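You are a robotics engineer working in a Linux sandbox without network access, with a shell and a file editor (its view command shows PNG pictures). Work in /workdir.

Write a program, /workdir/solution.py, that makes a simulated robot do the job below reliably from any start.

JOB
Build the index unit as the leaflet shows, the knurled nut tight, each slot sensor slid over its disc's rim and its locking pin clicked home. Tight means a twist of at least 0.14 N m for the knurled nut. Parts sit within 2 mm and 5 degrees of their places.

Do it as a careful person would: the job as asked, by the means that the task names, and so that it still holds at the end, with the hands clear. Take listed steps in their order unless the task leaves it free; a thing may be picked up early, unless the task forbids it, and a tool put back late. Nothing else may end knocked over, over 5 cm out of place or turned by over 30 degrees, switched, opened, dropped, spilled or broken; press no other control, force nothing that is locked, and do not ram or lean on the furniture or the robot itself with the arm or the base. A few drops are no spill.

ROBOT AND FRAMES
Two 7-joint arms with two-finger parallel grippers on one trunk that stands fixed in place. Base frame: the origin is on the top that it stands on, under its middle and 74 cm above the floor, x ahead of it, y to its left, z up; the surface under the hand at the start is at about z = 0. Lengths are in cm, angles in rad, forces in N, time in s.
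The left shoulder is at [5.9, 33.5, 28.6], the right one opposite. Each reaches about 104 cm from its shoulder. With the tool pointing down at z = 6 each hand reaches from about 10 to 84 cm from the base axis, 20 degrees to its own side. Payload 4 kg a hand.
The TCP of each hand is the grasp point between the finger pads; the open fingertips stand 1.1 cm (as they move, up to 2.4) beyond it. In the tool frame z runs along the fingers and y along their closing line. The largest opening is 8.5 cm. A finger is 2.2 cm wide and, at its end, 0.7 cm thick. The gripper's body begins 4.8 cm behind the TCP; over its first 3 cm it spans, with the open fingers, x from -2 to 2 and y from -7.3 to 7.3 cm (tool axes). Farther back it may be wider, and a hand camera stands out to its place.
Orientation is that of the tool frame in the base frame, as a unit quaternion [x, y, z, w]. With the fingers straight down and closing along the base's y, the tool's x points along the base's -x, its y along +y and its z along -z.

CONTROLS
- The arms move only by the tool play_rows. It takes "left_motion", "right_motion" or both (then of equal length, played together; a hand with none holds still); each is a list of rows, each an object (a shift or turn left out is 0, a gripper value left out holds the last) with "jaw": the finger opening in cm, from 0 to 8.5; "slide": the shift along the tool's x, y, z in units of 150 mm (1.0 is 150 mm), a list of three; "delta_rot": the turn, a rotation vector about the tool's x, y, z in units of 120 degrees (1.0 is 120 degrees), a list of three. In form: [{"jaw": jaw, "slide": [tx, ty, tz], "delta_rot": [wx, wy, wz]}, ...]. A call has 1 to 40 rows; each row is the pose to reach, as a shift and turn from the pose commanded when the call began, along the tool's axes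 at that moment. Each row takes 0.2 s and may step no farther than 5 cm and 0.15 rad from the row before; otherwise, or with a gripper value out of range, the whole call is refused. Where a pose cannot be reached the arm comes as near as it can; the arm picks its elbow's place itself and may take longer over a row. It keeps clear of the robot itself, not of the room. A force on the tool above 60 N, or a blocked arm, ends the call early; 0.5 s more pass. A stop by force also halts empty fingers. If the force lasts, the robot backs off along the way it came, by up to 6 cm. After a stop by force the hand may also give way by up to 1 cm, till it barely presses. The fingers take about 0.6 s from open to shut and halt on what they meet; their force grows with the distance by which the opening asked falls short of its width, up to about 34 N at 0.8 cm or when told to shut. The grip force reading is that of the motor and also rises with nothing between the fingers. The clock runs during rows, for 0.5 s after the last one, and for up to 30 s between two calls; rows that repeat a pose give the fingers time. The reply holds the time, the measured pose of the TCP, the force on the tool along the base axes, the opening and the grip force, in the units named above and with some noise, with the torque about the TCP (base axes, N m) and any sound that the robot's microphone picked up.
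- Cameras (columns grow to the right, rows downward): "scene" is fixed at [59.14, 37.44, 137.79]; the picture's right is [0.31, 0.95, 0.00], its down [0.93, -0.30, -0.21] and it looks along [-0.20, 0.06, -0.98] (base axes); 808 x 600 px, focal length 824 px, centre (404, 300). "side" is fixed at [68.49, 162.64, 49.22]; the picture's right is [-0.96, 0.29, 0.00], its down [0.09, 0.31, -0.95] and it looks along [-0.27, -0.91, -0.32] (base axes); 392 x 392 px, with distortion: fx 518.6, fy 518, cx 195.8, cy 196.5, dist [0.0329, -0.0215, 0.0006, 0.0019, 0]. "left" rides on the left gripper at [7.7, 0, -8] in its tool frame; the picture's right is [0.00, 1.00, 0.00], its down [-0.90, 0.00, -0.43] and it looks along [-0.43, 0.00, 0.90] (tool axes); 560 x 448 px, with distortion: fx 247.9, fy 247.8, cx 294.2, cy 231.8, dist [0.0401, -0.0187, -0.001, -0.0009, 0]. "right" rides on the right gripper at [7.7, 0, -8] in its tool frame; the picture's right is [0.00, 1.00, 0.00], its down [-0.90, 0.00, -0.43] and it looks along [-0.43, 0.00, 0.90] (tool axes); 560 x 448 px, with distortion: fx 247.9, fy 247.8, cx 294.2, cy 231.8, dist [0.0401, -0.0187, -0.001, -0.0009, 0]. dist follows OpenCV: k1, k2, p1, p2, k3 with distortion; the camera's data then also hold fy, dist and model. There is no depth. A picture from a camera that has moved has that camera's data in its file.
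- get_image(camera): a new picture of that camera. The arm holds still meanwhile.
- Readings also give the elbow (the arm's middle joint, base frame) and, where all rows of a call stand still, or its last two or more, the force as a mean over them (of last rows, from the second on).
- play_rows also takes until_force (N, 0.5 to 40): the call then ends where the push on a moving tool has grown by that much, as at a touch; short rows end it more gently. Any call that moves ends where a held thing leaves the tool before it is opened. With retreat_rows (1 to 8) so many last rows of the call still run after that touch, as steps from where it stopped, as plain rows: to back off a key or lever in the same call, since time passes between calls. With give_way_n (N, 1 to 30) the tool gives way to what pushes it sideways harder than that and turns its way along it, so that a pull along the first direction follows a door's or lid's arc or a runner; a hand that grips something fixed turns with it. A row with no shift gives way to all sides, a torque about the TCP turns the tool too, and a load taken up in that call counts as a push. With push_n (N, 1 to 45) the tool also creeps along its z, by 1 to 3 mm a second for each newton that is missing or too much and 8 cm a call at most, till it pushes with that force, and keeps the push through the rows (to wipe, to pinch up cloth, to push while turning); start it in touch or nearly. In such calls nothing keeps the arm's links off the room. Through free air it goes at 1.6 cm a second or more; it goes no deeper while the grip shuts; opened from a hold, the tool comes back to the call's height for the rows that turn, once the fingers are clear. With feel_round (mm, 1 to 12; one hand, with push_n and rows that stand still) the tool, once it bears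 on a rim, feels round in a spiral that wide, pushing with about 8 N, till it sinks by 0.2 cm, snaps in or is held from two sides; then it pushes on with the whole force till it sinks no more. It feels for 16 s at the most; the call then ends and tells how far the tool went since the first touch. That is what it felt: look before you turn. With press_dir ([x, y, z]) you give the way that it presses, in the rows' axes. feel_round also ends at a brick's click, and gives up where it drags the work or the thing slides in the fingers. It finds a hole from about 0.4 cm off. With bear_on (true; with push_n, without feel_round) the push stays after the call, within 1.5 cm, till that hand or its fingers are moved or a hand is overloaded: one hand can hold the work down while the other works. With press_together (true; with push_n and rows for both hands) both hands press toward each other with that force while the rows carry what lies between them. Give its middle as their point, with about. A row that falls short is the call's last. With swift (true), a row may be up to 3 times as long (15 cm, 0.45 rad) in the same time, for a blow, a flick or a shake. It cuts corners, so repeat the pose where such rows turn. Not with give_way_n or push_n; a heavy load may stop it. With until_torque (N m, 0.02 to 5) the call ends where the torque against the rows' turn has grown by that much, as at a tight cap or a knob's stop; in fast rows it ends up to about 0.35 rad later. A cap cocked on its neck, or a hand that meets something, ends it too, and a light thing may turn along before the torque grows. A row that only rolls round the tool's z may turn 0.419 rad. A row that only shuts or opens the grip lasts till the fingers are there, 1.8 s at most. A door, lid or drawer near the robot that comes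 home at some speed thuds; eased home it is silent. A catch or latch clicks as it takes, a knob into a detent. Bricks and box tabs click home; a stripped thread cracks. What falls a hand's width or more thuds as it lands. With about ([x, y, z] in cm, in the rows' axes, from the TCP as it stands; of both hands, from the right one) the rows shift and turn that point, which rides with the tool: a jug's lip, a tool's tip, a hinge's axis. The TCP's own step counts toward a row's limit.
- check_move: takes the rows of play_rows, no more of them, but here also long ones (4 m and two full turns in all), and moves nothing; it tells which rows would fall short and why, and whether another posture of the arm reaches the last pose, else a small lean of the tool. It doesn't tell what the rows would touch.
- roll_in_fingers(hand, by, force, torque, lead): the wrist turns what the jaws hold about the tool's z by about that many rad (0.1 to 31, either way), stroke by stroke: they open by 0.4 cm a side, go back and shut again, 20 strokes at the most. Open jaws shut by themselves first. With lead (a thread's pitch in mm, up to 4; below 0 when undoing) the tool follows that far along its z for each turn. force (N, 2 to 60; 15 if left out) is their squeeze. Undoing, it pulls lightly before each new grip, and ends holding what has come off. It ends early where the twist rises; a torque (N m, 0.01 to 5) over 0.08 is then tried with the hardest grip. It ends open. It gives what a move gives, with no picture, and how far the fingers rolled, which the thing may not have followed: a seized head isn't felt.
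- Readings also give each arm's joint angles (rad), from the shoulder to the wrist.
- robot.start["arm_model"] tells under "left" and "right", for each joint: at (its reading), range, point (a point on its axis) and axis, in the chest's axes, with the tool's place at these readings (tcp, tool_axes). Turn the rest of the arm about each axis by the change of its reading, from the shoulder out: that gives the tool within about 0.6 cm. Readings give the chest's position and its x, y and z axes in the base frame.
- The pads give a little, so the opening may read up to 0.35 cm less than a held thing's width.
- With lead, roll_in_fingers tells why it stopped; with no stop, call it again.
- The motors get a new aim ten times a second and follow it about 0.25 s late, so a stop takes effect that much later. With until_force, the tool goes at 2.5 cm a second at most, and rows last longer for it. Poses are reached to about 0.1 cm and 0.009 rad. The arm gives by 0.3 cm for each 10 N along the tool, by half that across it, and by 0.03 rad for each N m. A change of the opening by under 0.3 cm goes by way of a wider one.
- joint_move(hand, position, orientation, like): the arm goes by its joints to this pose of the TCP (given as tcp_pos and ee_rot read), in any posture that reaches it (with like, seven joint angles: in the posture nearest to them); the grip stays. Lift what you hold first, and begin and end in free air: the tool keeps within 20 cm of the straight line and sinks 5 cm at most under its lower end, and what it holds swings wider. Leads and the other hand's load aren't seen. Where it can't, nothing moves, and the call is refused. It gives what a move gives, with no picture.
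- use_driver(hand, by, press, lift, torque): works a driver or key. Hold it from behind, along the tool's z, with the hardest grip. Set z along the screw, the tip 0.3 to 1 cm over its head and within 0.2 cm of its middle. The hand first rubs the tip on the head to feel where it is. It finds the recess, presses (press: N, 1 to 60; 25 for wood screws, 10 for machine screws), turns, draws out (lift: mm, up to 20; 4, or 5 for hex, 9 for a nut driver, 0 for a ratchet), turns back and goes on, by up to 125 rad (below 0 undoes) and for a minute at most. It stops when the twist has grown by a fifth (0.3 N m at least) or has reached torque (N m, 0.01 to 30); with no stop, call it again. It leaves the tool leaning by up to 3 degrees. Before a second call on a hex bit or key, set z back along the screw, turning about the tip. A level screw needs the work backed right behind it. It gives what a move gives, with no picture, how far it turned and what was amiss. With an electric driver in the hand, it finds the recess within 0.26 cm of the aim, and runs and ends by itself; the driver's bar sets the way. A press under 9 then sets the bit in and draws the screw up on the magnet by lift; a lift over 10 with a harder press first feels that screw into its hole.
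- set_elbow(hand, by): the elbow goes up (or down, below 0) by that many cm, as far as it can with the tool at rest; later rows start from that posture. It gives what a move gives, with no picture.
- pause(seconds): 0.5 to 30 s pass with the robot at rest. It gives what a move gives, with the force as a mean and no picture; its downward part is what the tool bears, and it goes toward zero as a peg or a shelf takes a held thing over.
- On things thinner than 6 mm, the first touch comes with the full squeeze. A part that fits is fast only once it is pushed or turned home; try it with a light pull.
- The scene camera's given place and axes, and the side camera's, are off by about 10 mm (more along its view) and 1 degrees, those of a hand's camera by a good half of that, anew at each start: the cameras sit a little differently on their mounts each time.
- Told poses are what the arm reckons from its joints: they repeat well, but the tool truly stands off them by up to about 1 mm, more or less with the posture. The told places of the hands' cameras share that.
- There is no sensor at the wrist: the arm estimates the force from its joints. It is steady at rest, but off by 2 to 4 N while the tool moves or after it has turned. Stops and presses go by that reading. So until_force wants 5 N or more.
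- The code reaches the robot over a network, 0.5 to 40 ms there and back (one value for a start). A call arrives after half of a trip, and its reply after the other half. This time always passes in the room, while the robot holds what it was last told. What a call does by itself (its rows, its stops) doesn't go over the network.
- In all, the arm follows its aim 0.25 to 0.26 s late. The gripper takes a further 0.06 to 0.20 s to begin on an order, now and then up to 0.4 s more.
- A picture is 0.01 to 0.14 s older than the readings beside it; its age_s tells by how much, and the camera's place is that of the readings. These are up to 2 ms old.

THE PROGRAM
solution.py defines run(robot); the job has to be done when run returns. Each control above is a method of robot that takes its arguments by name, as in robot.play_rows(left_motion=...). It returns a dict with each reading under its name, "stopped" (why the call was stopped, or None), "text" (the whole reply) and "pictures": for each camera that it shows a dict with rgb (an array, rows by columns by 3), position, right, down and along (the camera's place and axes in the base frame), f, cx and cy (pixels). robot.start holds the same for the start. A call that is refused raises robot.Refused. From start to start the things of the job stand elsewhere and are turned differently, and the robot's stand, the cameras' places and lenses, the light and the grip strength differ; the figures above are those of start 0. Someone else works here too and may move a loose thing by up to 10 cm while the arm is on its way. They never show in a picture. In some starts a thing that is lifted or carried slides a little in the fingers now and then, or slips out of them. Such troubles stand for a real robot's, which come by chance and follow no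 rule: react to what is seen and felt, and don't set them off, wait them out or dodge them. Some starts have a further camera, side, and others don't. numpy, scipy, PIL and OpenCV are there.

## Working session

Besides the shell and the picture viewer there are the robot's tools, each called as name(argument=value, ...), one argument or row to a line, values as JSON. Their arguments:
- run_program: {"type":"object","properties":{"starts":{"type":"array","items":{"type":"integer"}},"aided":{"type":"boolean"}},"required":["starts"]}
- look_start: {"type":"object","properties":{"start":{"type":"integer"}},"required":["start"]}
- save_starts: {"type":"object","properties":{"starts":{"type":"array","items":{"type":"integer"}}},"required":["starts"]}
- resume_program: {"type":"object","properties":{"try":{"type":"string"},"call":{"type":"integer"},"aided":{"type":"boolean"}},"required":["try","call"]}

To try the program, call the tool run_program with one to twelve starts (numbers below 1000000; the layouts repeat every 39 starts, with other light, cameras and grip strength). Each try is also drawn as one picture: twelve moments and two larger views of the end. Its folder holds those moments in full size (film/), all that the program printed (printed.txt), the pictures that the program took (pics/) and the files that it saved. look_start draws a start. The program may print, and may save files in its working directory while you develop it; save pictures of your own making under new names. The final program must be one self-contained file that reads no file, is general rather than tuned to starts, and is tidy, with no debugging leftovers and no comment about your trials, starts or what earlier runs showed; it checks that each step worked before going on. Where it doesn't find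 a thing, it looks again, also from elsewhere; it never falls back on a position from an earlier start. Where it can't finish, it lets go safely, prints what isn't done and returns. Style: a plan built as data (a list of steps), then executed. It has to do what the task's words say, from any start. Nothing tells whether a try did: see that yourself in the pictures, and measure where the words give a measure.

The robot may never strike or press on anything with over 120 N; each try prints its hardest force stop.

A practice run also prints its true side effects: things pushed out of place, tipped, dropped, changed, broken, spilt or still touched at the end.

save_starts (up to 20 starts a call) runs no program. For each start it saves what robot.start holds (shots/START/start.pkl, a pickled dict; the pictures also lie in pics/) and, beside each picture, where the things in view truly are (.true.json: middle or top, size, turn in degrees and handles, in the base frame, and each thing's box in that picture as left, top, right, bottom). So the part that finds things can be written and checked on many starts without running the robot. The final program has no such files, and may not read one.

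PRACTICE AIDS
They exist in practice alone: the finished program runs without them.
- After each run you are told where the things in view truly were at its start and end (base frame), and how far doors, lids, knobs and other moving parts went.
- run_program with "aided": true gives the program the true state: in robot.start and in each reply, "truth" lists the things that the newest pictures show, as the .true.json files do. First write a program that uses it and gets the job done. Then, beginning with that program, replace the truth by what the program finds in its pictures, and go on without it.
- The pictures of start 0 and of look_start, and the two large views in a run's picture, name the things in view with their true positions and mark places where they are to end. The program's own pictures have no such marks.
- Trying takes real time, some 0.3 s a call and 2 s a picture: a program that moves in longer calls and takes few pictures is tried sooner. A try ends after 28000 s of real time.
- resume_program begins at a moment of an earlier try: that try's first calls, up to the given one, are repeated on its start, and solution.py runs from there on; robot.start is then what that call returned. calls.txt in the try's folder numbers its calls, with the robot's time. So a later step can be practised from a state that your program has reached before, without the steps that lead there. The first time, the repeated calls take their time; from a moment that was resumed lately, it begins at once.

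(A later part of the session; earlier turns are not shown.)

```bash
cd /workdir && cat src/60_bench.py; cat dev/build.sh dev/wrap.py dev/brief.sh
```

```text
# ------------------------------------------------------------------- bench

TABLE = [(-8, 80), (-4, 85)]
# Where the hand stands to look over the table: bearing and distance from its shoulder.
SURVEY = [(55, 48), (25, 48), (-5, 48), (-35, 40), (-70, 28), (-105, 19), (-30, 24), (15, 24), (55, 24)]
SURVEY_HEIGHT = 33
PLAIN_TO_SEE = 0.35  # the likeness at which a thing is looked for no further
LEVERS = [40, 40, 20, 30, 15, 15, 6]  # about how far the hand goes for one rad of each joint
# Looks at the plate that calibrate the camera: yaw from the wrist's middle, tilt, sight, distance.
CALIBRATION = [(130, 0, 10, 24), (130, -30, 28, 19), (60, 25, 5, 19), (45, 0, 25, 18), (0, -30, 28, 19),
               (0, 25, 5, 19), (-45, 0, 0, 18), (-60, 25, 5, 19), (-130, -30, 28, 19), (-130, 0, 25, 18)]


def around(frame, reach):
    return [(middle - reach, middle + reach) for middle in frame[:2, 3]]


class Bench:
    """What stands on the table, and how the working arm looks at it and gets round it."""

    def __init__(self, arm):
        self.arm, self.chain = arm, arm.chain
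        self.camera = Camera()
        x, y, _ = arm.chain.shoulder
        self.things = {'left base': (ARM_BASE, pose(x, y)), 'right base': (ARM_BASE, pose(x, -y)),
                       'trunk': (TRUNK, pose())}
        self.load = np.zeros((0, 4))
        self.shunned = []  # poses that the arm did not get to
        self.failed = []  # sweeps that it did not get through, as their first and last joint angles

    def frame(self, name):
        return self.things[name][1]

    def others(self, name):
        return [thing for other, thing in self.things.items() if other != name]

    def easy_yaw(self, point):
        """The hand's yaw at that point with the wrist in the middle of its range."""
        return heading(self.chain.shoulder - point[:3])

    def gaps(self, tool, jaw, floor=0.0):
        """The room that the hand and its load have to spare, toward each thing and the floor."""
        points, margins = np.hsplit(np.vstack([hand_points(round(jaw, 1)), self.load]), [3])
        distances = [shape.distance(apply(inverse(frame) @ tool, points)) for shape, frame in self.things.values()]
        return (np.array(distances + [apply(tool, points)[:, 2] - floor]) - margins.T).min(1)

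    def strain(self, tool, jaw, heights):
        """How awkward it is to hold the hand at those heights above the pose; infinite if it can't be."""
        poses = [raised(tool, height) for height in heights]
        shunned = any(np.allclose(tool[:2], bad[:2], atol=[0.2, 0.2, 0.1, 1]) for bad in self.shunned)
        if shunned or not all(map(self.chain.spans, poses)):
            return np.inf
        gaps = np.min([self.gaps(goal, jaw) for goal in poses], 0)
        if gaps.min() < 0 or self.chain.solve(poses[-1]) is None or (joints := self.chain.solve(tool)) is None:
            return np.inf
        return 3 * np.sum(np.maximum(1 - gaps / 1.5, 0) ** 2) + 0.05 * joints[6] ** 2

    def leg(self, start, joints, goal, room, ceiling):
        """The lowest way up, over and down to goal with that much room: poses, and the joints of its sweep."""
        lowest = int(min(start[2, 3], goal[2, 3], ceiling))
        for height in range(lowest, ceiling + 1, 3):
            up, over = [raised(end, max(0, height - end[2, 3])) for end in (start, goal)]
            first, last = joints, self.chain.solve(over)
            if height > start[2, 3] or joints is None:
                first = self.chain.solve(up, joints)
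                if first is None or first[5] >= self.chain.high[5]:
                    break
            if last is None or any(np.allclose([first, last], bad, atol=0.5) for bad in self.failed):
                continue
            way = np.linspace(first, last, int(np.abs((last - first) * LEVERS).max()) + 2)
            floor = 8 if apart(up, over) > 12 else 0
            tools = (self.chain.forward(angles)[0] for angles in np.roll(way, 1, 0))
            if all(self.gaps(tool, self.arm.jaw(), floor).min() > room for tool in tools):
                return up, over, goal, way
        return None

    def route(self, goal):
        """The legs of a way to goal, by way of a lookout if there is no straight one; None if there is no way."""
        start, joints = self.arm.aim, self.arm.joints()
        bearings = sorted(range(-160, 61, 20), key=lambda angle: abs(angle - heading(self.chain.wrist(goal))))
        hubs = [self.lookout(bearing, distance, yaw, height) for distance, height in ((23, 21), (17, SURVEY_HEIGHT))
                for bearing, yaw in grid(bearings, [-90, 90])]
        for limits in (1.2, 35), (0.5, 35), (0.1, 50):
            if leg := self.leg(start, joints, goal, *limits):
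                return [leg]
            for hub in hubs:
                if (second := self.leg(hub, None, goal, *limits)) and (first := self.leg(start, joints, hub, *limits)):
                    return [first, second]
        return None

    def follow(self, up, over, down, way):
        """Goes along a leg; tells whether the arm could."""
        arm = self.arm
        sweeps = [(way[len(way) // 2], None)] * int(np.ptp(way, axis=0)[:6].max() > 1.2) + [(way[-1], over)]
        try:
            if arm.go_straight(up) and all(arm.sweep(*sweep) for sweep in sweeps) and arm.go_straight(down):
                return True
        except OutOfReach:
            self.failed.append(way[[0, -1]])
            return False
        raise Trouble(f'the arm was stopped on its way: {arm.reply["stopped"]}')

    def travel(self, goal):
        for _ in range(5):
            legs = self.route(goal)
            if legs is None:
                break
            if all(self.follow(*leg) for leg in legs):
                return
        self.shunned.append(goal)
        raise OutOfReach('there is no free way')

    def view(self):
        return self.arm.view(self.camera)

    def view_from(self, tool):
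        self.travel(tool)
        return self.view()

    def vantage(self, point, yaw, tilt, sight, distance):
        """The tool's pose that has the point that far from the camera, sight degrees toward the fingers."""
        seen = shift(self.camera.mount[:3, 3]) @ pose(pitch=-sight) @ pose(z=distance)
        return tool_pose(point, self.easy_yaw(point) + yaw, tilt) @ shift(-seen[:3, 3])

    def can_stand(self, tool):
        return all(self.strain(tool, jaw, (0, 3, 8)) < 0.7 for jaw in (2.5, 5.4, self.arm.jaw()))

    def views_over(self, point, distance, wanted_yaw=0):
        """A pair of pictures from above the point, side by side."""
        yaws = sorted(range(-150, 151, 30), key=lambda yaw: abs(yaw - wanted_yaw))
        for extra, aside, tilt, yaw in grid([0, 3, 7, 12], [0, -4, 4], [0, 12, -20, 25, -35], yaws):
            middle = self.vantage(point, yaw, tilt, np.clip(5 - tilt, -5, 30), distance + extra)
            tools = [middle @ pose(y=aside + side) for side in (-5, 5)]
            if all(map(self.can_stand, tools)):
                return [self.view_from(tool) for tool in tools]
        raise OutOfReach('there is no room to look')

    def lookout(self, bearing, distance, yaw=-90, height=SURVEY_HEIGHT):
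        return tool_pose(apply(pose(*self.chain.shoulder[:2], height, bearing), [distance, 0, 0]), bearing + yaw)

    def survey(self):
        return [self.view_from(self.lookout(*place)) for place in SURVEY]

    def sightings(self, name, shape, views, area):
        """Where the views may show the thing: flat on the table, else on its side, else on top of something."""
        others, close = self.others(name), np.ptp(area[0]) < 15
        tops = [frame[2, 3] + prism.high for other, frame in others if lean(frame) < 10 for prism in other.solids]
        levels = [level for level in 0.65 * np.unique(np.round(np.array([0, *tops]) / 0.65)) if level < 11]
        flat = [(rest, turns) for rest, turns in shape.rests if stands(rest) or upside_down(rest)]
        perched = [(raised(rest, level), turns) for level in levels
                   for rest, turns in (shape.rests if close and level < 3 else flat)]
        found = []
        for rests in flat, shape.rests, perched:
            found = best_first(found + sightings(shape, rests, views, area, others, close and rests is perched))
            if found[0][0] > PLAIN_TO_SEE:
                break
        return found

    def shows(self, name, view):
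        """Whether the view has the thing where it is thought to be."""
        (shape, frame), others = self.things[name], self.others(name)
        seen = settle(shape, frame, [view], others, (4, 2.5, 1.5))
        return apart(seen, frame) < 0.4 and edge_scores(shape, seen, [view], STAY, others)[0] > 0.22

    def is_gone(self, name, view):
        """Whether the view has the thing's place in sight, and not the thing."""
        shape, frame = self.things[name]
        in_sight = view.sees(apply(frame, shape.points), self.others(name)).mean() > 0.8
        return in_sight and apart(frame, view.camera) < 30 and not self.shows(name, view)

    def learn(self, views, plate, survey):
        """Calibrates on these views of the plate, then finds the leaflet; gives the survey, corrected."""
        self.camera, plate = calibrate(views, plate)
        survey = [View(view.picture, view.tool, view.jaw, self.camera) for view in survey]
        score, leaflet = find_leaflet(survey, plate)
        if score < 0.3:
            raise Trouble('the leaflet was not made out')
        self.things.update(plate=(PLATE, plate), leaflet=(EASEL, leaflet))
        return survey

    def get_bearings(self, parts):
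        """Finds the plate, calibrates the camera on it and notes where all else stands."""
        survey = self.survey()
        score, plate = sightings(PLATE, PLATE.rests, survey, TABLE, self.others('plate'))[0]
        if score < 0.12:
            raise Trouble('the plate was not found')
        self.learn(survey, plate, survey)
        tools = [self.vantage(self.frame('plate')[:3, 3], *look) for look in CALIBRATION]
        close = [self.view_from(tool) for tool in tools if self.can_stand(tool)]
        survey = self.learn(close + survey, self.frame('plate'), survey)
        for name, shape in [('board', BOARD)] + [(part.name, part.shape) for part in parts]:
            self.things.pop(name, None)
            for rests, least in (shape.rests[:1], 0.2), (shape.rests, 0.05):
                score, frame = sightings(shape, rests, survey, TABLE, self.others(name))[0]
                if score > least:
                    self.things[name] = shape, frame
                    break
#!/bin/bash
# build.sh final | build.sh "python settings"
cd /workdir
if [ "$1" = final ]; then cat src/*.py > solution.py; else (cat src/*.py dev/wrap.py; echo "$1") > solution.py; fi
python3 -c "import solution" && wc -l solution.py; rm -rf __pycache__


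# ======================= development wrapper (not part of the final program)
import pickle, time, traceback, builtins
np.set_printoptions(suppress=True,precision=2,linewidth=220)
DEV=dict(truth=None,views=[],n=0,b=None,step='')
def log(*a): builtins.print(*a,file=open('log.txt','a'))
NAMES={'bearing':'ball bearing','shaft':'index shaft','pulley':'timing pulley','spacer':'spacer ring','nut':'knurled nut','short sensor':'short slot sensor','tall sensor':'tall slot sensor','first pin':'locking pin','second pin':'locking pin'}
def tr(name,near=None):
    c=[t for t in DEV['truth'] or [] if t['name']==NAMES.get(name,name)]
    if not c: return None
    return min(c,key=lambda t:0 if near is None else np.linalg.norm(np.array(t['centre'][:2])-near[:2]))
def ts(name,near=None):
    t=tr(name,near); return '' if t is None else f"TRUE {t['centre']} y{t['yaw']} t{t['tilt']} z{t['foot_top_z'][0]}"
def fs(F): return f"{F[:3,3]} y{heading(F[:,0]):.1f} l{lean(F):.1f}"
def tf(F): return f"{F[:3,3]} y{heading(F[:,1])-90:.0f} t{np.degrees(np.arcsin(-F[2,0])):.0f}"
_call=Arm.call
def call(self,control,goal,**k):
    DEV['n']+=1
    try: return _call(self,control,goal,**k)
    except OutOfReach as e: DEV['n']-='refused' in str(e); log('  OUT',e); raise
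    finally:
        r=self.reply; DEV['truth']=r.get('truth') or DEV['truth']
        rows=k.get(self.side+'_motion'); o={a:b for a,b in k.items() if a.startswith('until')}
        if rows and 'jaw' in rows[0]: o['jaw']=round(rows[0]['jaw'],2)
        if any('out of reach' in x for x in r) and 'by' not in k: log('  SHORT',[(x,r[x]) for x in r if 'out of reach' in x],self.joints())
        b=DEV['b']; nm=DEV.get('part')
        log('   .',DEV['n'],r['time_s'],'rows' if rows else 'swing',o or '',tf(goal),'err',(self.tool()-goal)[:3,3],'F',self.reading('contact_force'),self.reading('torque')[2],'w',self.jaw(),(r['stopped'] or '')[:40],r.get('heard') or '',ts(nm,goal[:3,3]) if nm else '',rel() if nm=='nut' else '')
Arm.call=call
_view=Arm.view
class Spy:
    def __init__(s,r): s.r=r
    def __getattr__(s,k): return getattr(s.r,k)
    def get_image(s,**k):
        g=s.r.get_image(**k); DEV['truth']=g.get('truth') or DEV['truth']; return g
def view(self,camera):
    DEV['n']+=1; v=_view(self,camera); b=DEV['b']
    who=[f.name for f in traceback.extract_stack() if f.name in dir(Builder) or f.name in('survey','get_bearings')] or ['lost']
    DEV['views'].append(dict(n=DEV['n'],who=who,part=DEV.get('part'),pic={k:x for k,x in v.picture.items() if k!='rgb'},png=cv2.imencode('.png',v.picture['rgb'])[1],tool=v.tool,jaw=v.jaw,cam=tuple(camera),truth=DEV['truth'],hold=b.hold,flat=b.flat,things={k:f for k,(s,f) in b.bench.things.items()}))
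    log('   . view',len(DEV['views'])-1,'call',DEV['n'],who[-1]); return v
Arm.view=view
def trace(cls,name,show):
    f=getattr(cls,name) if cls else globals()[name]
    def g(*a,**k):
        t=time.time(); r=f(*a,**k)
        try: log(' ',name,show(r,*a),f'({time.time()-t:.0f}s)')
        except Exception as e: log(' ',name,'??',e)
        return r
    setattr(cls,name,g) if cls else globals().__setitem__(name,g)
trace(None,'calibrate',lambda r,*a:f"{len(a[0])} {untwist(inverse(TOLD_MOUNT)@r[0].mount)*[1,1,1,57,57,57]} {r[0].gains} {fs(r[1])}")
trace(None,'sightings',lambda r,*a:str([k for k,v in globals().items() if v is a[0]][0])+' '+' | '.join(f'{s:.2f} {fs(F)}' for s,F in r[:2]))
trace(Handler,'search',lambda r,b,p:p.name+' '+fs(b.bench.frame(p.name))+' '+ts(p.name,b.bench.frame(p.name)[:3,3]))
trace(Handler,'plan_move',lambda r,b,p:f"{tf(r[0].tool)} -> {tf(r[1]@inverse(b.bench.frame(p.name))@r[0].tool)} {'' if r[2] else 'RELAY'}")
trace(None,'held_pose',lambda r,s,h,v:f"{(r-h)[:3,3]} {np.degrees(untwist(r@inverse(h))[4]):.1f} was {fs(v.tool@h)} "+ts(DEV['part'],v.tool[:3,3]))
trace(Handler,'lower',lambda r,b,*a:f"gap {r:.2f}")
trace(Handler,'move',lambda r,b,p:f"{r} "+ts(p.name,b.bench.frame(p.name)[:3,3]))
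trace(Handler,'examine',lambda r,b,p,g:f"{p.name} {r[0]:.2f} {fs(r[1])}")
trace(Builder,'notch_angle',lambda r,b:f"{r:.1f} "+ts('home disc'))
trace(Builder,'nut_gap',lambda r,b:f"{r:.2f} "+ts('nut')+' '+rel())
def rel():
    a,b=tr('nut'),tr('shaft') or tr('home disc'); return f"rel {(a['yaw']-b['yaw'])%360} {b['name'][:5]} {b['yaw']}" if a and b else ''
_find_turn=find_turn
def find_turn(shape,frame,*a):
    F=_find_turn(shape,frame,*a); t=tr([p.name for p in PARTS if p.shape is shape][0])
    e=t and wrap(heading(F[:,0])-t['yaw']); log('  find_turn','err',e and round(e,1))
    return F@pose(yaw=-e) if t and CHEAT_FLAT else F
_carry_out=carry_out
def carry_out(builder,step,arguments):
    DEV['b']=builder; DEV['part']=arguments[0] if step.__name__=='fit' else 'nut' if 'nut' in step.__name__ or 'notch' in step.__name__ else None
    def s(b,*a):
        log('STEP',step.__name__,*a,'call',DEV['n'],f"real {time.time()-DEV['t0']:.0f}")
        try:
            step(b,*a)
        except Trouble as e: log('  TROUBLE',e); raise
    r=_carry_out(builder,s,arguments)
    if STOP_AFTER in (step.__name__,*arguments): raise KeyboardInterrupt
    return r
_run=run
_init=Builder.__init__
def init(self,robot):
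    _init(self,robot)
    if RESUME:
        name,n,first=RESUME; r=[r for r in pickle.load(open(f'/workdir/runs/{name}/views.pkl','rb')) if r['n']<=n][-1]
        self.bench.camera=Camera(*r['cam']); self.flat=r['flat']; DEV['n']=n
        sh={'plate':PLATE,'leaflet':EASEL,'board':BOARD,**{p.name:p.shape for p in PARTS}}
        self.bench.things.update({k:(sh[k],F) for k,F in r['things'].items() if k in sh})
        del PLAN[:[first in p[0] for p in PLAN].index(True)]
Builder.__init__=init
def run(robot):
    DEV['t0']=time.time()
    try: _run(Spy(robot))
    except KeyboardInterrupt: pass
    except Exception: log(traceback.format_exc()); print('EXC')
    finally: log('END',DEV['n'],f"real {time.time()-DEV['t0']:.0f}"); pickle.dump(DEV['views'],open('views.pkl','wb'))
def drop(b,part,place):
    """Practice only: lets the part fall somewhere on its way."""
    rng=DEV.setdefault('rng',np.random.default_rng(int(1e4*b.bench.camera.gains[0])))
    b.bench.load=at_height(apply(b.hold,part.shape.points),0.1); goal=raised(b.arm.aim,rng.uniform(*DROP_HEIGHT))
    goal[:2,3]+=rng.uniform(0,1)**2*(b.plate()@part.seat-goal)[:2,3]
    for g in [goal@pose(pitch=rng.uniform(-DROP_TILT,DROP_TILT)) for _ in range(4)]+[goal]:
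        for h in 0,4,8:
            if np.isfinite(b.bench.strain(raised(g,h),part.width+1,[0])) and b.bench.route(raised(g,h)): break
        else: continue
        b.bench.travel(raised(g,h)); break
    else: b.arm.lift(8)
    b.arm.grip(b.arm.jaw()+.6); b.arm.grip(0); log('  DROPPED',part.name,'from',tf(b.arm.aim),ts(part.name,b.arm.aim[:3,3])); raise Trouble('dropped')
_carry=Handler.carry
def carry(self,part,place):
    if part.name in DROP: DROP.remove(part.name); drop(self,part,place)
    _carry(self,part,place)
Handler.carry=carry
def short_build():
    PLAN[:]=[p for p in PLAN if p[1].__name__ not in('run_nut_down','tighten_nut','aim_notch','inspect')]
    global _carry_out; c=_carry_out
    def _carry_out(b,s,a):
        try: c(b,s,a)
        except Stuck:
            if not a or b.hold is not None or a[0] in('bearing','shaft'): raise
            b.loose.discard(a[0]); log('  LOST',a[0],ts(a[0]))
    g=Handler.guesses
    def guesses(self,part):
        for k,x in enumerate(g(self,part)):
            yield x
            if k>=5: return
    Handler.guesses=guesses
DROP=[]; DROP_TILT=0; DROP_HEIGHT=(3,11)
RESUME=None; CHEAT_FLAT=False; STOP_AFTER=None
#!/bin/bash
# brief.sh run from-pattern lines [width]
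grep -v '^   \.' /workdir/runs/$1/log.txt | sed -n "/$2/,\$p" | grep -v -E '^  (sightings|find_turn|held_pose)' | sed -E 's/  */ /g; s/, / /g; s/\[ /[/g; s/ call [0-9]* real.*//; s/TRUE/T/; s/^ examine [a-z ]*0\.([0-9]+)/ ex\1/; s/gap (-?[0-9])\.([0-9]+)/gap \1,\2/; s/(\.[0-9])[0-9]([] ])/\1\2/g; s/ \([0-9]s\)//; s/([yl]-?[0-9]+)\.[0-9]/\1/g; s/^ search [a-z ]*/ =/; s/^ plan_move/ plan/; s/the arm was stopped on its way.*/SLIP/' | cut -c1-${4:-150} | head -${3:-40}
```

```bash
cd /workdir && cat src/70_job.py
```

```text
# ------------------------------------------------------------------- parts

class Part(NamedTuple):
    name: str
    shape: Shape
    kind: str  # ring, rod, pin and nut fit at any turn; keyed has a D bore; a sensor slides along its channel
    seat: np.ndarray  # its place on the plate
    entry: float  # how far above its seat it may first meet something
    width: float  # across the grip
    grip: float  # the fingertips' height above its foot
    push: float = 9  # the force that seats it, N


class Grip(NamedTuple):
    tool: np.ndarray
    width: float
    opening: float


PARTS = [
    Part('bearing', BEARING, 'ring', pose(z=1.7), 0.8, 3.2, 0.95, 12),
    Part('shaft', SHAFT, 'rod', pose(z=1.8), 1.5, 1.15, 3.0),
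    Part('pulley', PULLEY, 'keyed', pose(z=4.1), 5.9, 4.0, 0.3),
    Part('slotted disc', SLOTTED_DISC, 'keyed', pose(z=5.9), 4.1, 2.4, 0.33),
    Part('spacer', SPACER, 'ring', pose(z=7.0), 3.0, 2.0, 0.2),
    Part('home disc', HOME_DISC, 'keyed', pose(z=8.0), 2.0, 2.4, 0.33),
    Part('nut', NUT, 'nut', pose(z=9.9), 0.1, 2.6, 0.35, 6),
    Part('short sensor', SHORT_SENSOR, 'sensor', pose(3.73, 0, 1.2), 0.3, 2.0, 3.4),
    Part('tall sensor', TALL_SENSOR, 'sensor', pose(-3.73, 0, 1.2, 180), 0.3, 2.0, 4.8),
    Part('first pin', PIN, 'pin', pose(6.1, 0, 0.4), 1.8, 1.5, 2.1, 20),
    Part('second pin', PIN, 'pin', pose(-6.1, 0, 0.4), 1.8, 1.5, 2.1, 20)]
PART = {part.name: part for part in PARTS}
# Colourful parts are found first, so that the plain ones are not taken for them.
FINDING_ORDER = sorted(PARTS, key=lambda part: (part.shape.painted[0].paint in ('steel', 'black'), -part.width))

ATTEMPTS = 8
TILTS = [0, 5, -5, 12, -12, 22, -22, 32, -32, 45, -45, 55, -55, -62]
PAD = 1.1  # half a finger's width
OPENINGS = 1.4, 0.4  # how much wider than a part the fingers come down round it, with room and without
RUN_IN = 2.5  # how far behind its seat a sensor is set down
STROKE, PITCH, NUT_HOME, NUT_PRESS, PRESS_JAW = 260, 0.125, 9.15, 42, 1.45
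NUDGES = [(0, 0)] + [radius * unit(np.radians(angle)) for radius, step in ((0.1, 90), (0.2, 45), (0.32, 30))
                     for angle in range(0, 360, step)]


def slant(tool):
    return 180 - lean(tool)


def standing_handles(part, frame, corner):
    """Where a standing part can be gripped: the pads' middle, the hand's yaws from there, and the width."""
    places = [(0, part.grip, range(0, 360, 15))]
    if part.kind == 'sensor':
        places = [(0.55, part.grip, (0, 180)), (0.9, part.grip, (0, 180)), (-0.15, part.grip + 0.8, (0, 180)),
                  (3.1, 0.35, (0, 180)), (-0.55, part.grip, (90, 270))]
    return [(frame @ pose(x, 0, z + corner), yaws, part.width) for x, z, yaws in places]


def fallen_handles(part, frame, corner):
    """The same for a fallen part: round all of it, or across a stretch of its length."""
    shape, along = part.shape, pose(yaw=heading(frame[:, 2]))
    bites = [(shape.points, range(0, 360, 45) if upside_down(frame) else (90, 270))]
    for z in [] if upside_down(frame) else [min(part.grip + corner, shape.height), *np.arange(0.5, shape.height, 1.5)]:
        touched = [prism for prism in shape.solids if prism.low - PAD < z < prism.high + PAD]
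        bites.append((at_height(np.vstack([prism.corners for prism in touched]), z), (0, 180)))
    for points, yaws in bites:
        points = apply(inverse(along) @ frame, points)
        (x, y, _), width = (points.min(0) + points.max(0)) / 2, np.ptp(points[:, int(0 in yaws)])
        ground = max(shape.heights(frame).min(), points[:, 2].min() - 0.3)
        for room in (0.15, 0.4) * int(width < 7):
            yield along @ pose(x, y, ground + room + corner), yaws, width


def grips(part, frame, tilt):
    """The grips with that tilt on the part. A tilted pad reaches lower, with its corner."""
    corner = PAD * np.abs(unit(np.radians(tilt))).sum()
    for middle, yaws, width in (standing_handles if stands(frame) else fallen_handles)(part, frame, corner):
        for yaw in yaws:
            yield middle @ tool_pose([0, 0, 0], yaw, tilt) @ pose(z=PAD - fingertip(width)), width


class Handler:
    """Finds parts, picks them up and puts them in their places, with the left arm."""

    def __init__(self, robot):
        self.arm, self.idle_arm = Arm(robot, 'left'), Arm(robot, 'right')
        self.bench = Bench(self.arm)
        self.loose = set(PART)
        self.hold = None  # the held part's pose in the tool's frame
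        self.flat = 0.0  # the shaft's turn on the plate

    def plate(self):
        return self.bench.frame('plate')

    def wound(self, tool):
        """How far the wrist is wound from the middle of its range."""
        return wrap(heading(-tool[:, 0]) - self.bench.easy_yaw(tool[:, 3]))

    # ---- finding a part

    def guesses(self, part):
        """Frames where the part may be: where it was last, then nearby, then anywhere."""
        bench = self.bench

        def likely(views, area):
            return [frame for score, frame in bench.sightings(part.name, part.shape, views, area) if score > 0.1]

        if part.name in bench.things:
            last = bench.frame(part.name)
            yield last
            views = [view for yaw in (-90, 90) for view in bench.views_over(last[:3, 3] * [1, 1, 0], 28, yaw)]
            yield from likely(views, around(last, 20))[:5]
        yield from likely(bench.survey(), TABLE)

    def examine(self, part, guess):
        """Looks for the part from close by: its likeness, its frame, and the views."""
        bench, shape, seat = self.bench, part.shape, self.plate() @ part.seat
        bench.things[part.name] = shape, guess
        point, others = apply(guess, shape.middle), bench.others(part.name)
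        views = bench.views_over(np.r_[point[:2], min(point[2], 5)], 14 + shape.height / 2)
        found = bench.sightings(part.name, shape, views, around(shift(point), 5))
        heights = np.outer(np.arange(0, part.entry + 0.1, 0.1), [0, 0, 1])
        over_seat = settle(shape, best_fit(shape, [seat], heights, views, others), views, others, rise=0.3)
        found.append((likeness(shape, over_seat, views, others), over_seat))
        return *best_first(found)[0], views

    def search(self, part):
        """Notes where the part is; gives the close views that show it."""
        tried = []
        for guess in self.guesses(part):
            if any(apart(guess, other) < 2.5 for other in tried):
                continue
            tried.append(guess)
            try:
                score, frame, views = self.examine(part, guess)
                if score > 0.2 and np.hypot(*(frame - guess)[:2, 3]) > 3:
                    score, frame, views = self.examine(part, frame)
            except OutOfReach:
                continue
            if score > 0.25:
                frame = find_turn(part.shape, frame, views) if part.kind == 'keyed' and stands(frame) else frame
                self.bench.things[part.name] = part.shape, frame
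                return views
        self.bench.things.pop(part.name, None)
        raise Trouble(f'the {part.name} was not found')

    def follow_neighbours(self, part, views):
        """Looks for the loose parts that are missing from the views; tells whether any has moved."""
        bench, moved = self.bench, False
        for name in sorted(self.loose & bench.things.keys() - {part.name}):
            if all(bench.is_gone(name, view) for view in views):
                last = bench.frame(name)
                self.search(PART[name])
                moved |= apart(last, bench.frame(name)) > 0.5
        return moved

    # ---- choosing a grip

    def seats(self, part):
        seat = self.plate() @ part.seat
        yaws = {'keyed': [self.flat], 'sensor': [0]}.get(part.kind, range(0, 360, 15))
        return [seat @ pose(yaw=yaw) for yaw in yaws]

    def seat_strain(self, part, tool, width):
        too_steep = slant(tool) > {'nut': 3, 'sensor': 46 if tool[2, 3] > 5.5 else 25}.get(part.kind, 66)
        if too_steep or abs(width - part.width) > 0.2 or part.kind == 'nut' and abs(self.wound(tool) - STROKE / 2) > 8:
            return np.inf
        strain = self.bench.strain(tool, width + 1, (0, 2, part.entry + 3))
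        if part.kind == 'sensor':
            behind = shift(RUN_IN * (self.plate() @ part.seat)[:3, 0]) @ tool
            strain = max(strain, self.bench.strain(behind, width, (0, 3)))
        return strain

    def rests(self, part, postures, heights=(0,)):
        """Free places in front of the plate where a part can be set down and gripped anew."""
        spots = [self.plate() @ pose(x, y) for y, x in grid([-9, -13, -17], [-6, -12, 0, -18, 6, -24])]
        free = [spot for spot in spots if self.arm.chain.spans(tool_pose(spot[:3, 3], 0))
                and clearance(apply(spot, at_height(circle(2.5), 1)), self.bench.others(part.name)).min() > 2.5]
        postures = [part.shape.grounded(shift(-apply(posture, part.shape.middle)) @ posture) for posture in postures]
        return [spot @ pose(z=z, yaw=yaw) @ posture
                for spot in free[:2] for z, yaw in grid(heights, range(0, 360, 30)) for posture in postures]

    def rest_strain(self, part, tool, width):
        return self.bench.strain(tool, width + 1, (0, 3)) + tool[2, 3]

    def choose(self, part, places, strain, opening):
        """The easiest grip that takes the part to one of the places, and that place; or None."""
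        frame, places = self.bench.frame(part.name), np.reshape(places, (-1, 4, 4))
        best, choice, known = np.inf, None, {}
        for tilt in TILTS:
            if choice and abs(tilt) > slant(choice[0].tool) + 13:
                break
            for start, width in grips(part, frame, tilt):
                ends = places @ (inverse(frame) @ start)
                level = (np.abs(ends[:, 2, 1]) < 0.3) & (ends[:, 2, 2] < -0.4)
                if not level.any():
                    continue
                picking = self.bench.strain(start, width + opening, (0, 2, 5, 12)) + slant(start) / 20
                for place, end in zip(places[level], ends[level]):
                    key = tuple(end.round(2).flat)
                    if picking < best and key not in known:
                        known[key] = strain(part, end, width) + slant(end) / 20
                    if picking + known.get(key, 0) < best:
                        best, choice = picking + known[key], (Grip(start, width, width + opening), place)
        return choice

    def plan_move(self, part):
        """A grip, a place, and whether that is the part's seat.

        Otherwise the part is stood up, or tipped till it falls over by itself, or just brought into the open."""
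        frame = self.bench.frame(part.name)
        direct = stands(frame) or part.kind in ('rod', 'pin')
        leaning = [[pose(pitch=pitch)] for pitch in ((0,) if direct else (0, 18, 33))]
        tipped = [pose(pitch=75) @ pose(yaw=spin) for spin in range(0, 360, 45) if upside_down(frame)]
        heights = [0] if stands(frame) else [0, 0.3, 0.6, 0.9]
        for opening in OPENINGS:
            if direct and (choice := self.choose(part, self.seats(part), self.seat_strain, opening)):
                return *choice, True
            for postures in *leaning, tipped, [frame]:
                if choice := self.choose(part, self.rests(part, postures, heights), self.rest_strain, opening):
                    return *choice, False
        raise Trouble(f'the {part.name} cannot be gripped where it is')

    # ---- handling

    def pick(self, part, grip, views):
        """Grips the part; gives the frame where it stands."""
        arm, bench = self.arm, self.bench
        seen = bench.frame(part.name)
        arm.grip(grip.opening)
        views = [*views, bench.view_from(raised(grip.tool, part.shape.heights(seen).max() + 5 - grip.tool[2, 3]))]
        if not bench.shows(part.name, views[-1]):
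            raise Trouble(f'the {part.name} is no longer there')
        frame = settle(part.shape, seen, views, bench.others(part.name), rise=0.3)
        tool = frame @ inverse(seen) @ grip.tool
        if part.kind == 'keyed' and stands(frame):
            frame = find_turn(part.shape, frame, views)
        if not arm.line(tool, 0.5, until_force=10) and apart(arm.aim, tool) > 0.3:
            raise Trouble(f'the fingers met something above the {part.name}')
        arm.grip(0)
        if abs(arm.jaw() - grip.width) > 0.4:
            raise Trouble(f'the fingers missed the {part.name}')
        self.hold = inverse(arm.tool()) @ frame
        self.hold[1, 3] = (inverse(tool) @ frame)[1, 3]
        del bench.things[part.name]
        return frame

    def carry(self, part, place):
        """Brings the held part to just above the place."""
        self.bench.load = at_height(apply(self.hold, part.shape.points), 0.1)
        self.bench.travel(raised(place, 1.5) @ inverse(self.hold))
        self.bench.load = self.bench.load[:0]

    def check_hold(self, part):
        """Sees how the part sits in the fingers by now."""
        if self.arm.jaw() < 0.3:
            raise Trouble(f'the {part.name} slipped out')
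        self.hold = held_pose(part.shape, self.hold, self.bench.view())

    def lower(self, place, height, force):
        """Lowers the held part from that height till it bears; tells how far above the place it stays."""
        tool = place @ inverse(self.hold)
        self.arm.line(raised(tool, height), 0.5)
        self.arm.line(raised(tool, -0.2 - force / 20), 0.15, until_force=force)
        return self.arm.tool()[2, 3] - tool[2, 3]

    def set_down(self, part, place):
        self.carry(part, place)
        self.check_hold(part)
        self.lower(place, 0.6, 6)

    def put_back(self, part, home):
        """Sets the held part down where it came from, or else on any free place."""
        for place in [home] + self.rests(part, [home]):
            with suppress(OutOfReach):
                if np.isfinite(self.rest_strain(part, place @ inverse(self.hold), self.arm.jaw())):
                    return self.set_down(part, place)
        raise Stuck(f'there is nowhere to put the {part.name} down')

    def let_go(self, part):
        arm, bench = self.arm, self.bench
        if self.hold is not None:
            bench.things[part.name] = part.shape, arm.tool() @ self.hold
        self.hold, bench.load = None, bench.load[:0]
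        arm.line(arm.tool())
        arm.grip(min(max(part.width, arm.jaw()) + 1, 8.5))
        arm.lift(max(part.shape.heights(bench.frame(part.name)).max() + 5 - arm.aim[2, 3], 1))

    def tries(self, part):
        """Small shifts and turns with which to feel for the way in."""
        turns = [side * angle for angle in range(12, 181, 12) for side in (1, -1)] * (part.kind == 'keyed')
        shifts, turns = [shift(nudge) for nudge in NUDGES], [pose(yaw=angle) for angle in turns]
        return shifts[:1] + turns[:2] + shifts[1:5] + turns[2:] + shifts[5:]

    def insert(self, part, seat):
        arm, gap = self.arm, part.entry
        self.carry(part, raised(seat, part.entry))
        for attempt in self.tries(part):
            if np.isinf(self.bench.strain(seat @ attempt @ inverse(self.hold), part.width, [gap + 0.3])):
                continue
            self.check_hold(part)
            arm.sounds = ''
            gap = self.lower(seat @ attempt, gap + 0.3, part.push)
            if 'snap' in arm.sounds if part.kind == 'pin' else gap < 0.25:
                break
            arm.lift(1 if part.kind == 'pin' else 0.5)
        else:
            raise Trouble(f'the {part.name} did not go in')
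        if part.kind == 'keyed':
            self.flat += heading(attempt[:, 0])
        if part.kind == 'nut':
            arm.line(raised(arm.aim, -0.4))
            arm.turn(seat[:, 3], -STROKE, PITCH * STROKE / 360)

    def slide_in(self, part, seat):
        """Feels a rail with the sensor's foot, then for the channel beside it, and slides the sensor to the stop."""
        arm, behind = self.arm, seat @ pose(RUN_IN)
        self.carry(part, raised(behind, part.entry))
        self.check_hold(part)
        rail = self.lower(behind @ pose(y=0.4), part.entry + 0.3, part.push)
        for yaw, y in grid([0, 1.5, -1.5], [0, 0.07, -0.07, 0.14, -0.14, 0.21, -0.21]):
            arm.lift(0.3)
            gap = self.lower(behind @ pose(y=y, yaw=yaw), rail + 0.3, part.push)
            if gap < rail - 0.11:
                break
        else:
            raise Trouble(f'the {part.name} did not drop into its channel')
        in_channel = pose(0, y, gap - 0.08, yaw) @ inverse(self.hold)
        arm.line(behind @ in_channel)
        arm.line(seat @ pose(-0.2) @ in_channel, 0.2, until_force=18)
        if (inverse(seat) @ arm.tool() @ self.hold)[0, 3] > 0.35:
            arm.line(behind @ in_channel, 0.3)
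            raise Trouble(f'the {part.name} did not slide home')

    def move(self, part):
        """Takes the part to its seat, or only to where it can be gripped better; tells whether it sits."""
        bench, views = self.bench, self.search(part)
        if apart(bench.frame(part.name), self.plate() @ part.seat) < 0.3 and lean(bench.frame(part.name)) < 5:
            return True
        if self.follow_neighbours(part, views):
            views = self.search(part)
        grip, place, seated = self.plan_move(part)
        deliver = self.set_down if not seated else self.slide_in if part.kind == 'sensor' else self.insert
        try:
            home = self.pick(part, grip, views)
            try:
                deliver(part, place)
            except Trouble:
                if self.arm.jaw() > 0.3:
                    self.put_back(part, home)
                raise
        except Trouble:
            self.let_go(part)
            raise
        self.let_go(part)
        bench.things[part.name] = part.shape, place
        return seated and bench.shows(part.name, bench.view())

    def fit(self, name):
        if not any(self.move(PART[name]) for _ in range(5)):
            raise Trouble(f'no grip takes the {name} to its place')
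        self.loose.remove(name)


# --------------------------------------------------------------------- job

class Builder(Handler):
    """The steps of the job."""

    def make_room(self):
        for arm, height in (self.arm, SURVEY_HEIGHT), (self.idle_arm, 40):
            arm.line(raised(arm.aim, height - arm.aim[2, 3]))
        at = self.idle_arm.chain.at
        if not self.idle_arm.sweep(np.array([at[0], -0.3, 0, 1.7, 0, 1.74, at[6]])):
            raise Trouble('the idle arm did not get out of the way')

    def look_around(self):
        self.bench.get_bearings(FINDING_ORDER)

    def views_round(self, height):
        """Views of the axis from all sides, with the fingertips at that height."""
        self.arm.grip(6)
        return [self.bench.view_from(self.over_nut(height, 6, wound)) for wound in range(-144, 145, 72)]

    def find_flat(self):
        seat, views = self.plate() @ PART['shaft'].seat, self.views_round(6.5)
        self.flat = heading((inverse(seat) @ find_turn(SHAFT, settle(SHAFT, seat, views, rise=0.3), views))[:, 0])

    def over_nut(self, height, jaw, wound=STROKE / 2):
        """The tool's pose on the axis with the fingertips at that height above the plate's foot."""
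        point = apply(self.plate(), [0, 0, height + fingertip(jaw)])
        return tool_pose(point, self.bench.easy_yaw(point) + wound)

    def hover(self, tool, jaw):
        """Brings the open hand to just above that pose on the axis; on the axis it only rolls."""
        arm = self.arm
        if np.hypot(*(arm.aim - tool)[:2, 3]) < 0.7 and slant(arm.aim) < 3:
            arm.line(raised(arm.aim, tool[2, 3] + 2.5 - arm.aim[2, 3]))
            arm.turn(arm.aim[:, 3], self.wound(tool) - self.wound(arm.aim), pace=20)
            arm.lift_elbow()
        else:
            self.bench.travel(raised(tool, 4))
        arm.line(raised(tool, 2.5), jaw=jaw)

    def turn_nut(self, height, angle, push):
        """One stroke with the fingers round the nut, whose foot is at that height."""
        arm, nut = self.arm, PART['nut']
        start = self.over_nut(height + nut.grip, nut.width, -angle / 2)
        self.hover(start, 6)
        arm.line(start, 1, until_force=10)
        arm.grip(0)
        if abs(arm.jaw() - nut.width) < 0.4:
            arm.line(raised(start, -push / 20))
            arm.turn(start[:, 3], angle, -PITCH * angle / 360 * (push > 0))
            arm.line(raised(arm.aim, push / 20))
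        arm.grip(6)
        arm.line(raised(arm.aim, 2.5))

    def nut_gap(self):
        """Feels how far the nut stands above its seat."""
        top = self.over_nut(NUT_HOME + NUT.height, 1.45)
        self.hover(top, 1.45)
        self.arm.line(raised(top, -0.8), 0.12, until_force=8)
        gap = self.arm.tool()[2, 3] - top[2, 3]
        self.arm.line(raised(top, 2))
        return gap

    def run_nut_down(self):
        """Turns the nut till it sinks no more. The push keeps the shaft from turning along."""
        gap, lead = self.nut_gap(), PITCH * STROKE / 360
        while True:
            for left in np.arange(max(gap, 0), -lead, -lead):
                self.turn_nut(NUT_HOME + max(left, 0), -STROKE, 8)
            before, gap = gap, self.nut_gap()
            if before - gap < lead / 2:
                break
        if abs(gap) > 0.3:
            raise Trouble('the nut does not run down its thread')
        self.bench.things['nut'] = NUT, self.plate() @ pose(z=NUT_HOME)

    def notch_angle(self):
        seat, views = self.plate() @ PART['home disc'].seat, self.views_round(15.5)
        others = self.bench.others('home disc')
        frame = find_notch(settle(HOME_DISC, seat, views, others, rise=0.3), views, others)
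        return heading((inverse(seat) @ frame)[:, 0])

    def tighten_nut(self):
        """Pressing on the nut brakes the shaft in its bearing, while the fingertips turn the nut.

        The brake holds more than the twist that is asked for, so the nut is tight once it drags the discs along."""
        arm, top = self.arm, self.over_nut(NUT_HOME + NUT.height, PRESS_JAW)
        before = self.notch_angle()
        self.hover(top, PRESS_JAW)
        arm.line(raised(top, 0.3))
        idle, lead, presses = arm.reading('contact_force')[2], np.array([0, 0, -1.0]), []
        for angle in [0, 0, *range(0, 161, 20)]:
            arm.line(shift(lead) @ turned(top, top[:, 3], -angle), 0.25)
            presses.append(arm.reading('contact_force')[2] - idle)
            lead += np.r_[(top - arm.tool())[:2, 3] / 2, (presses[-1] - NUT_PRESS) / 25]
            lead = np.clip(lead, [-0.5, -0.5, -2.5], 0.5)
            if arm.jaw() > PRESS_JAW + 0.5:
                break
        arm.lift(2 - lead[2], 0.3)
        if np.median(presses) < NUT_PRESS - 3 or wrap(before - self.notch_angle()) < 45:
            self.turn_nut(NUT_HOME, -90, 8)
            raise Trouble('the nut did not drag the braked shaft along')

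    def aim_notch(self, tolerance, share):
        """Turns the stack by that share of the notch's error; a disc may also be off within its bore's play."""
        for _ in range(5):
            angle = self.notch_angle()
            if abs(angle) < tolerance:
                return
            self.turn_nut(NUT_HOME, -share * angle, 0)
        raise Trouble('the notch does not face the stripe')

    def inspect(self, *names):
        views = self.views_round(17)
        for name in names:
            if sum(self.bench.shows(name, view) for view in views) < 2:
                raise Trouble(f'the {name} is no longer in its place')

    def withdraw(self):
        self.arm.lift(SURVEY_HEIGHT - self.arm.aim[2, 3], 2)


PLAN = [
    ('make room', Builder.make_room),
    ('find the parts', Builder.look_around),
    ('put the bearing into its housing', Builder.fit, 'bearing'),
    ('put the shaft into the bearing', Builder.fit, 'shaft'),
    ("find the shaft's flat", Builder.find_flat),
    ('put the pulley on the shaft', Builder.fit, 'pulley'),
    ('put the slotted disc on the shaft', Builder.fit, 'slotted disc'),
    ('put the spacer on the shaft', Builder.fit, 'spacer'),
    ('put the home disc on the shaft', Builder.fit, 'home disc'),
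    ('set the nut on the thread', Builder.fit, 'nut'),
    ('run the nut down', Builder.run_nut_down),
    ('tighten the nut', Builder.tighten_nut),
    ('turn the notch toward the stripe', Builder.aim_notch, 2, 1),
    ('slide the short sensor in', Builder.fit, 'short sensor'),
    ('slide the tall sensor in', Builder.fit, 'tall sensor'),
    ('pin the short sensor', Builder.fit, 'first pin'),
    ('pin the tall sensor', Builder.fit, 'second pin'),
    ('check the notch', Builder.aim_notch, 3.5, 0.6),
    ('check the unit', Builder.inspect, 'nut', 'short sensor', 'tall sensor', 'first pin', 'second pin'),
    ('take the hand away', Builder.withdraw)]


def carry_out(builder, step, arguments):
    """Tries a step till it works."""
    for _ in range(ATTEMPTS):
        try:
            return step(builder, *arguments)
        except Trouble as trouble:
            last = trouble
    raise Stuck(last)


def run(robot):
    builder = Builder(robot)
    for number, (_, step, *arguments) in enumerate(PLAN):
        try:
            carry_out(builder, step, arguments)
        except Stuck as reason:
            print(f'Stopped, since {reason}. Not done:', '; '.join(title for title, *_ in PLAN[number:]))
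            return
    print('The index unit is built.')
```

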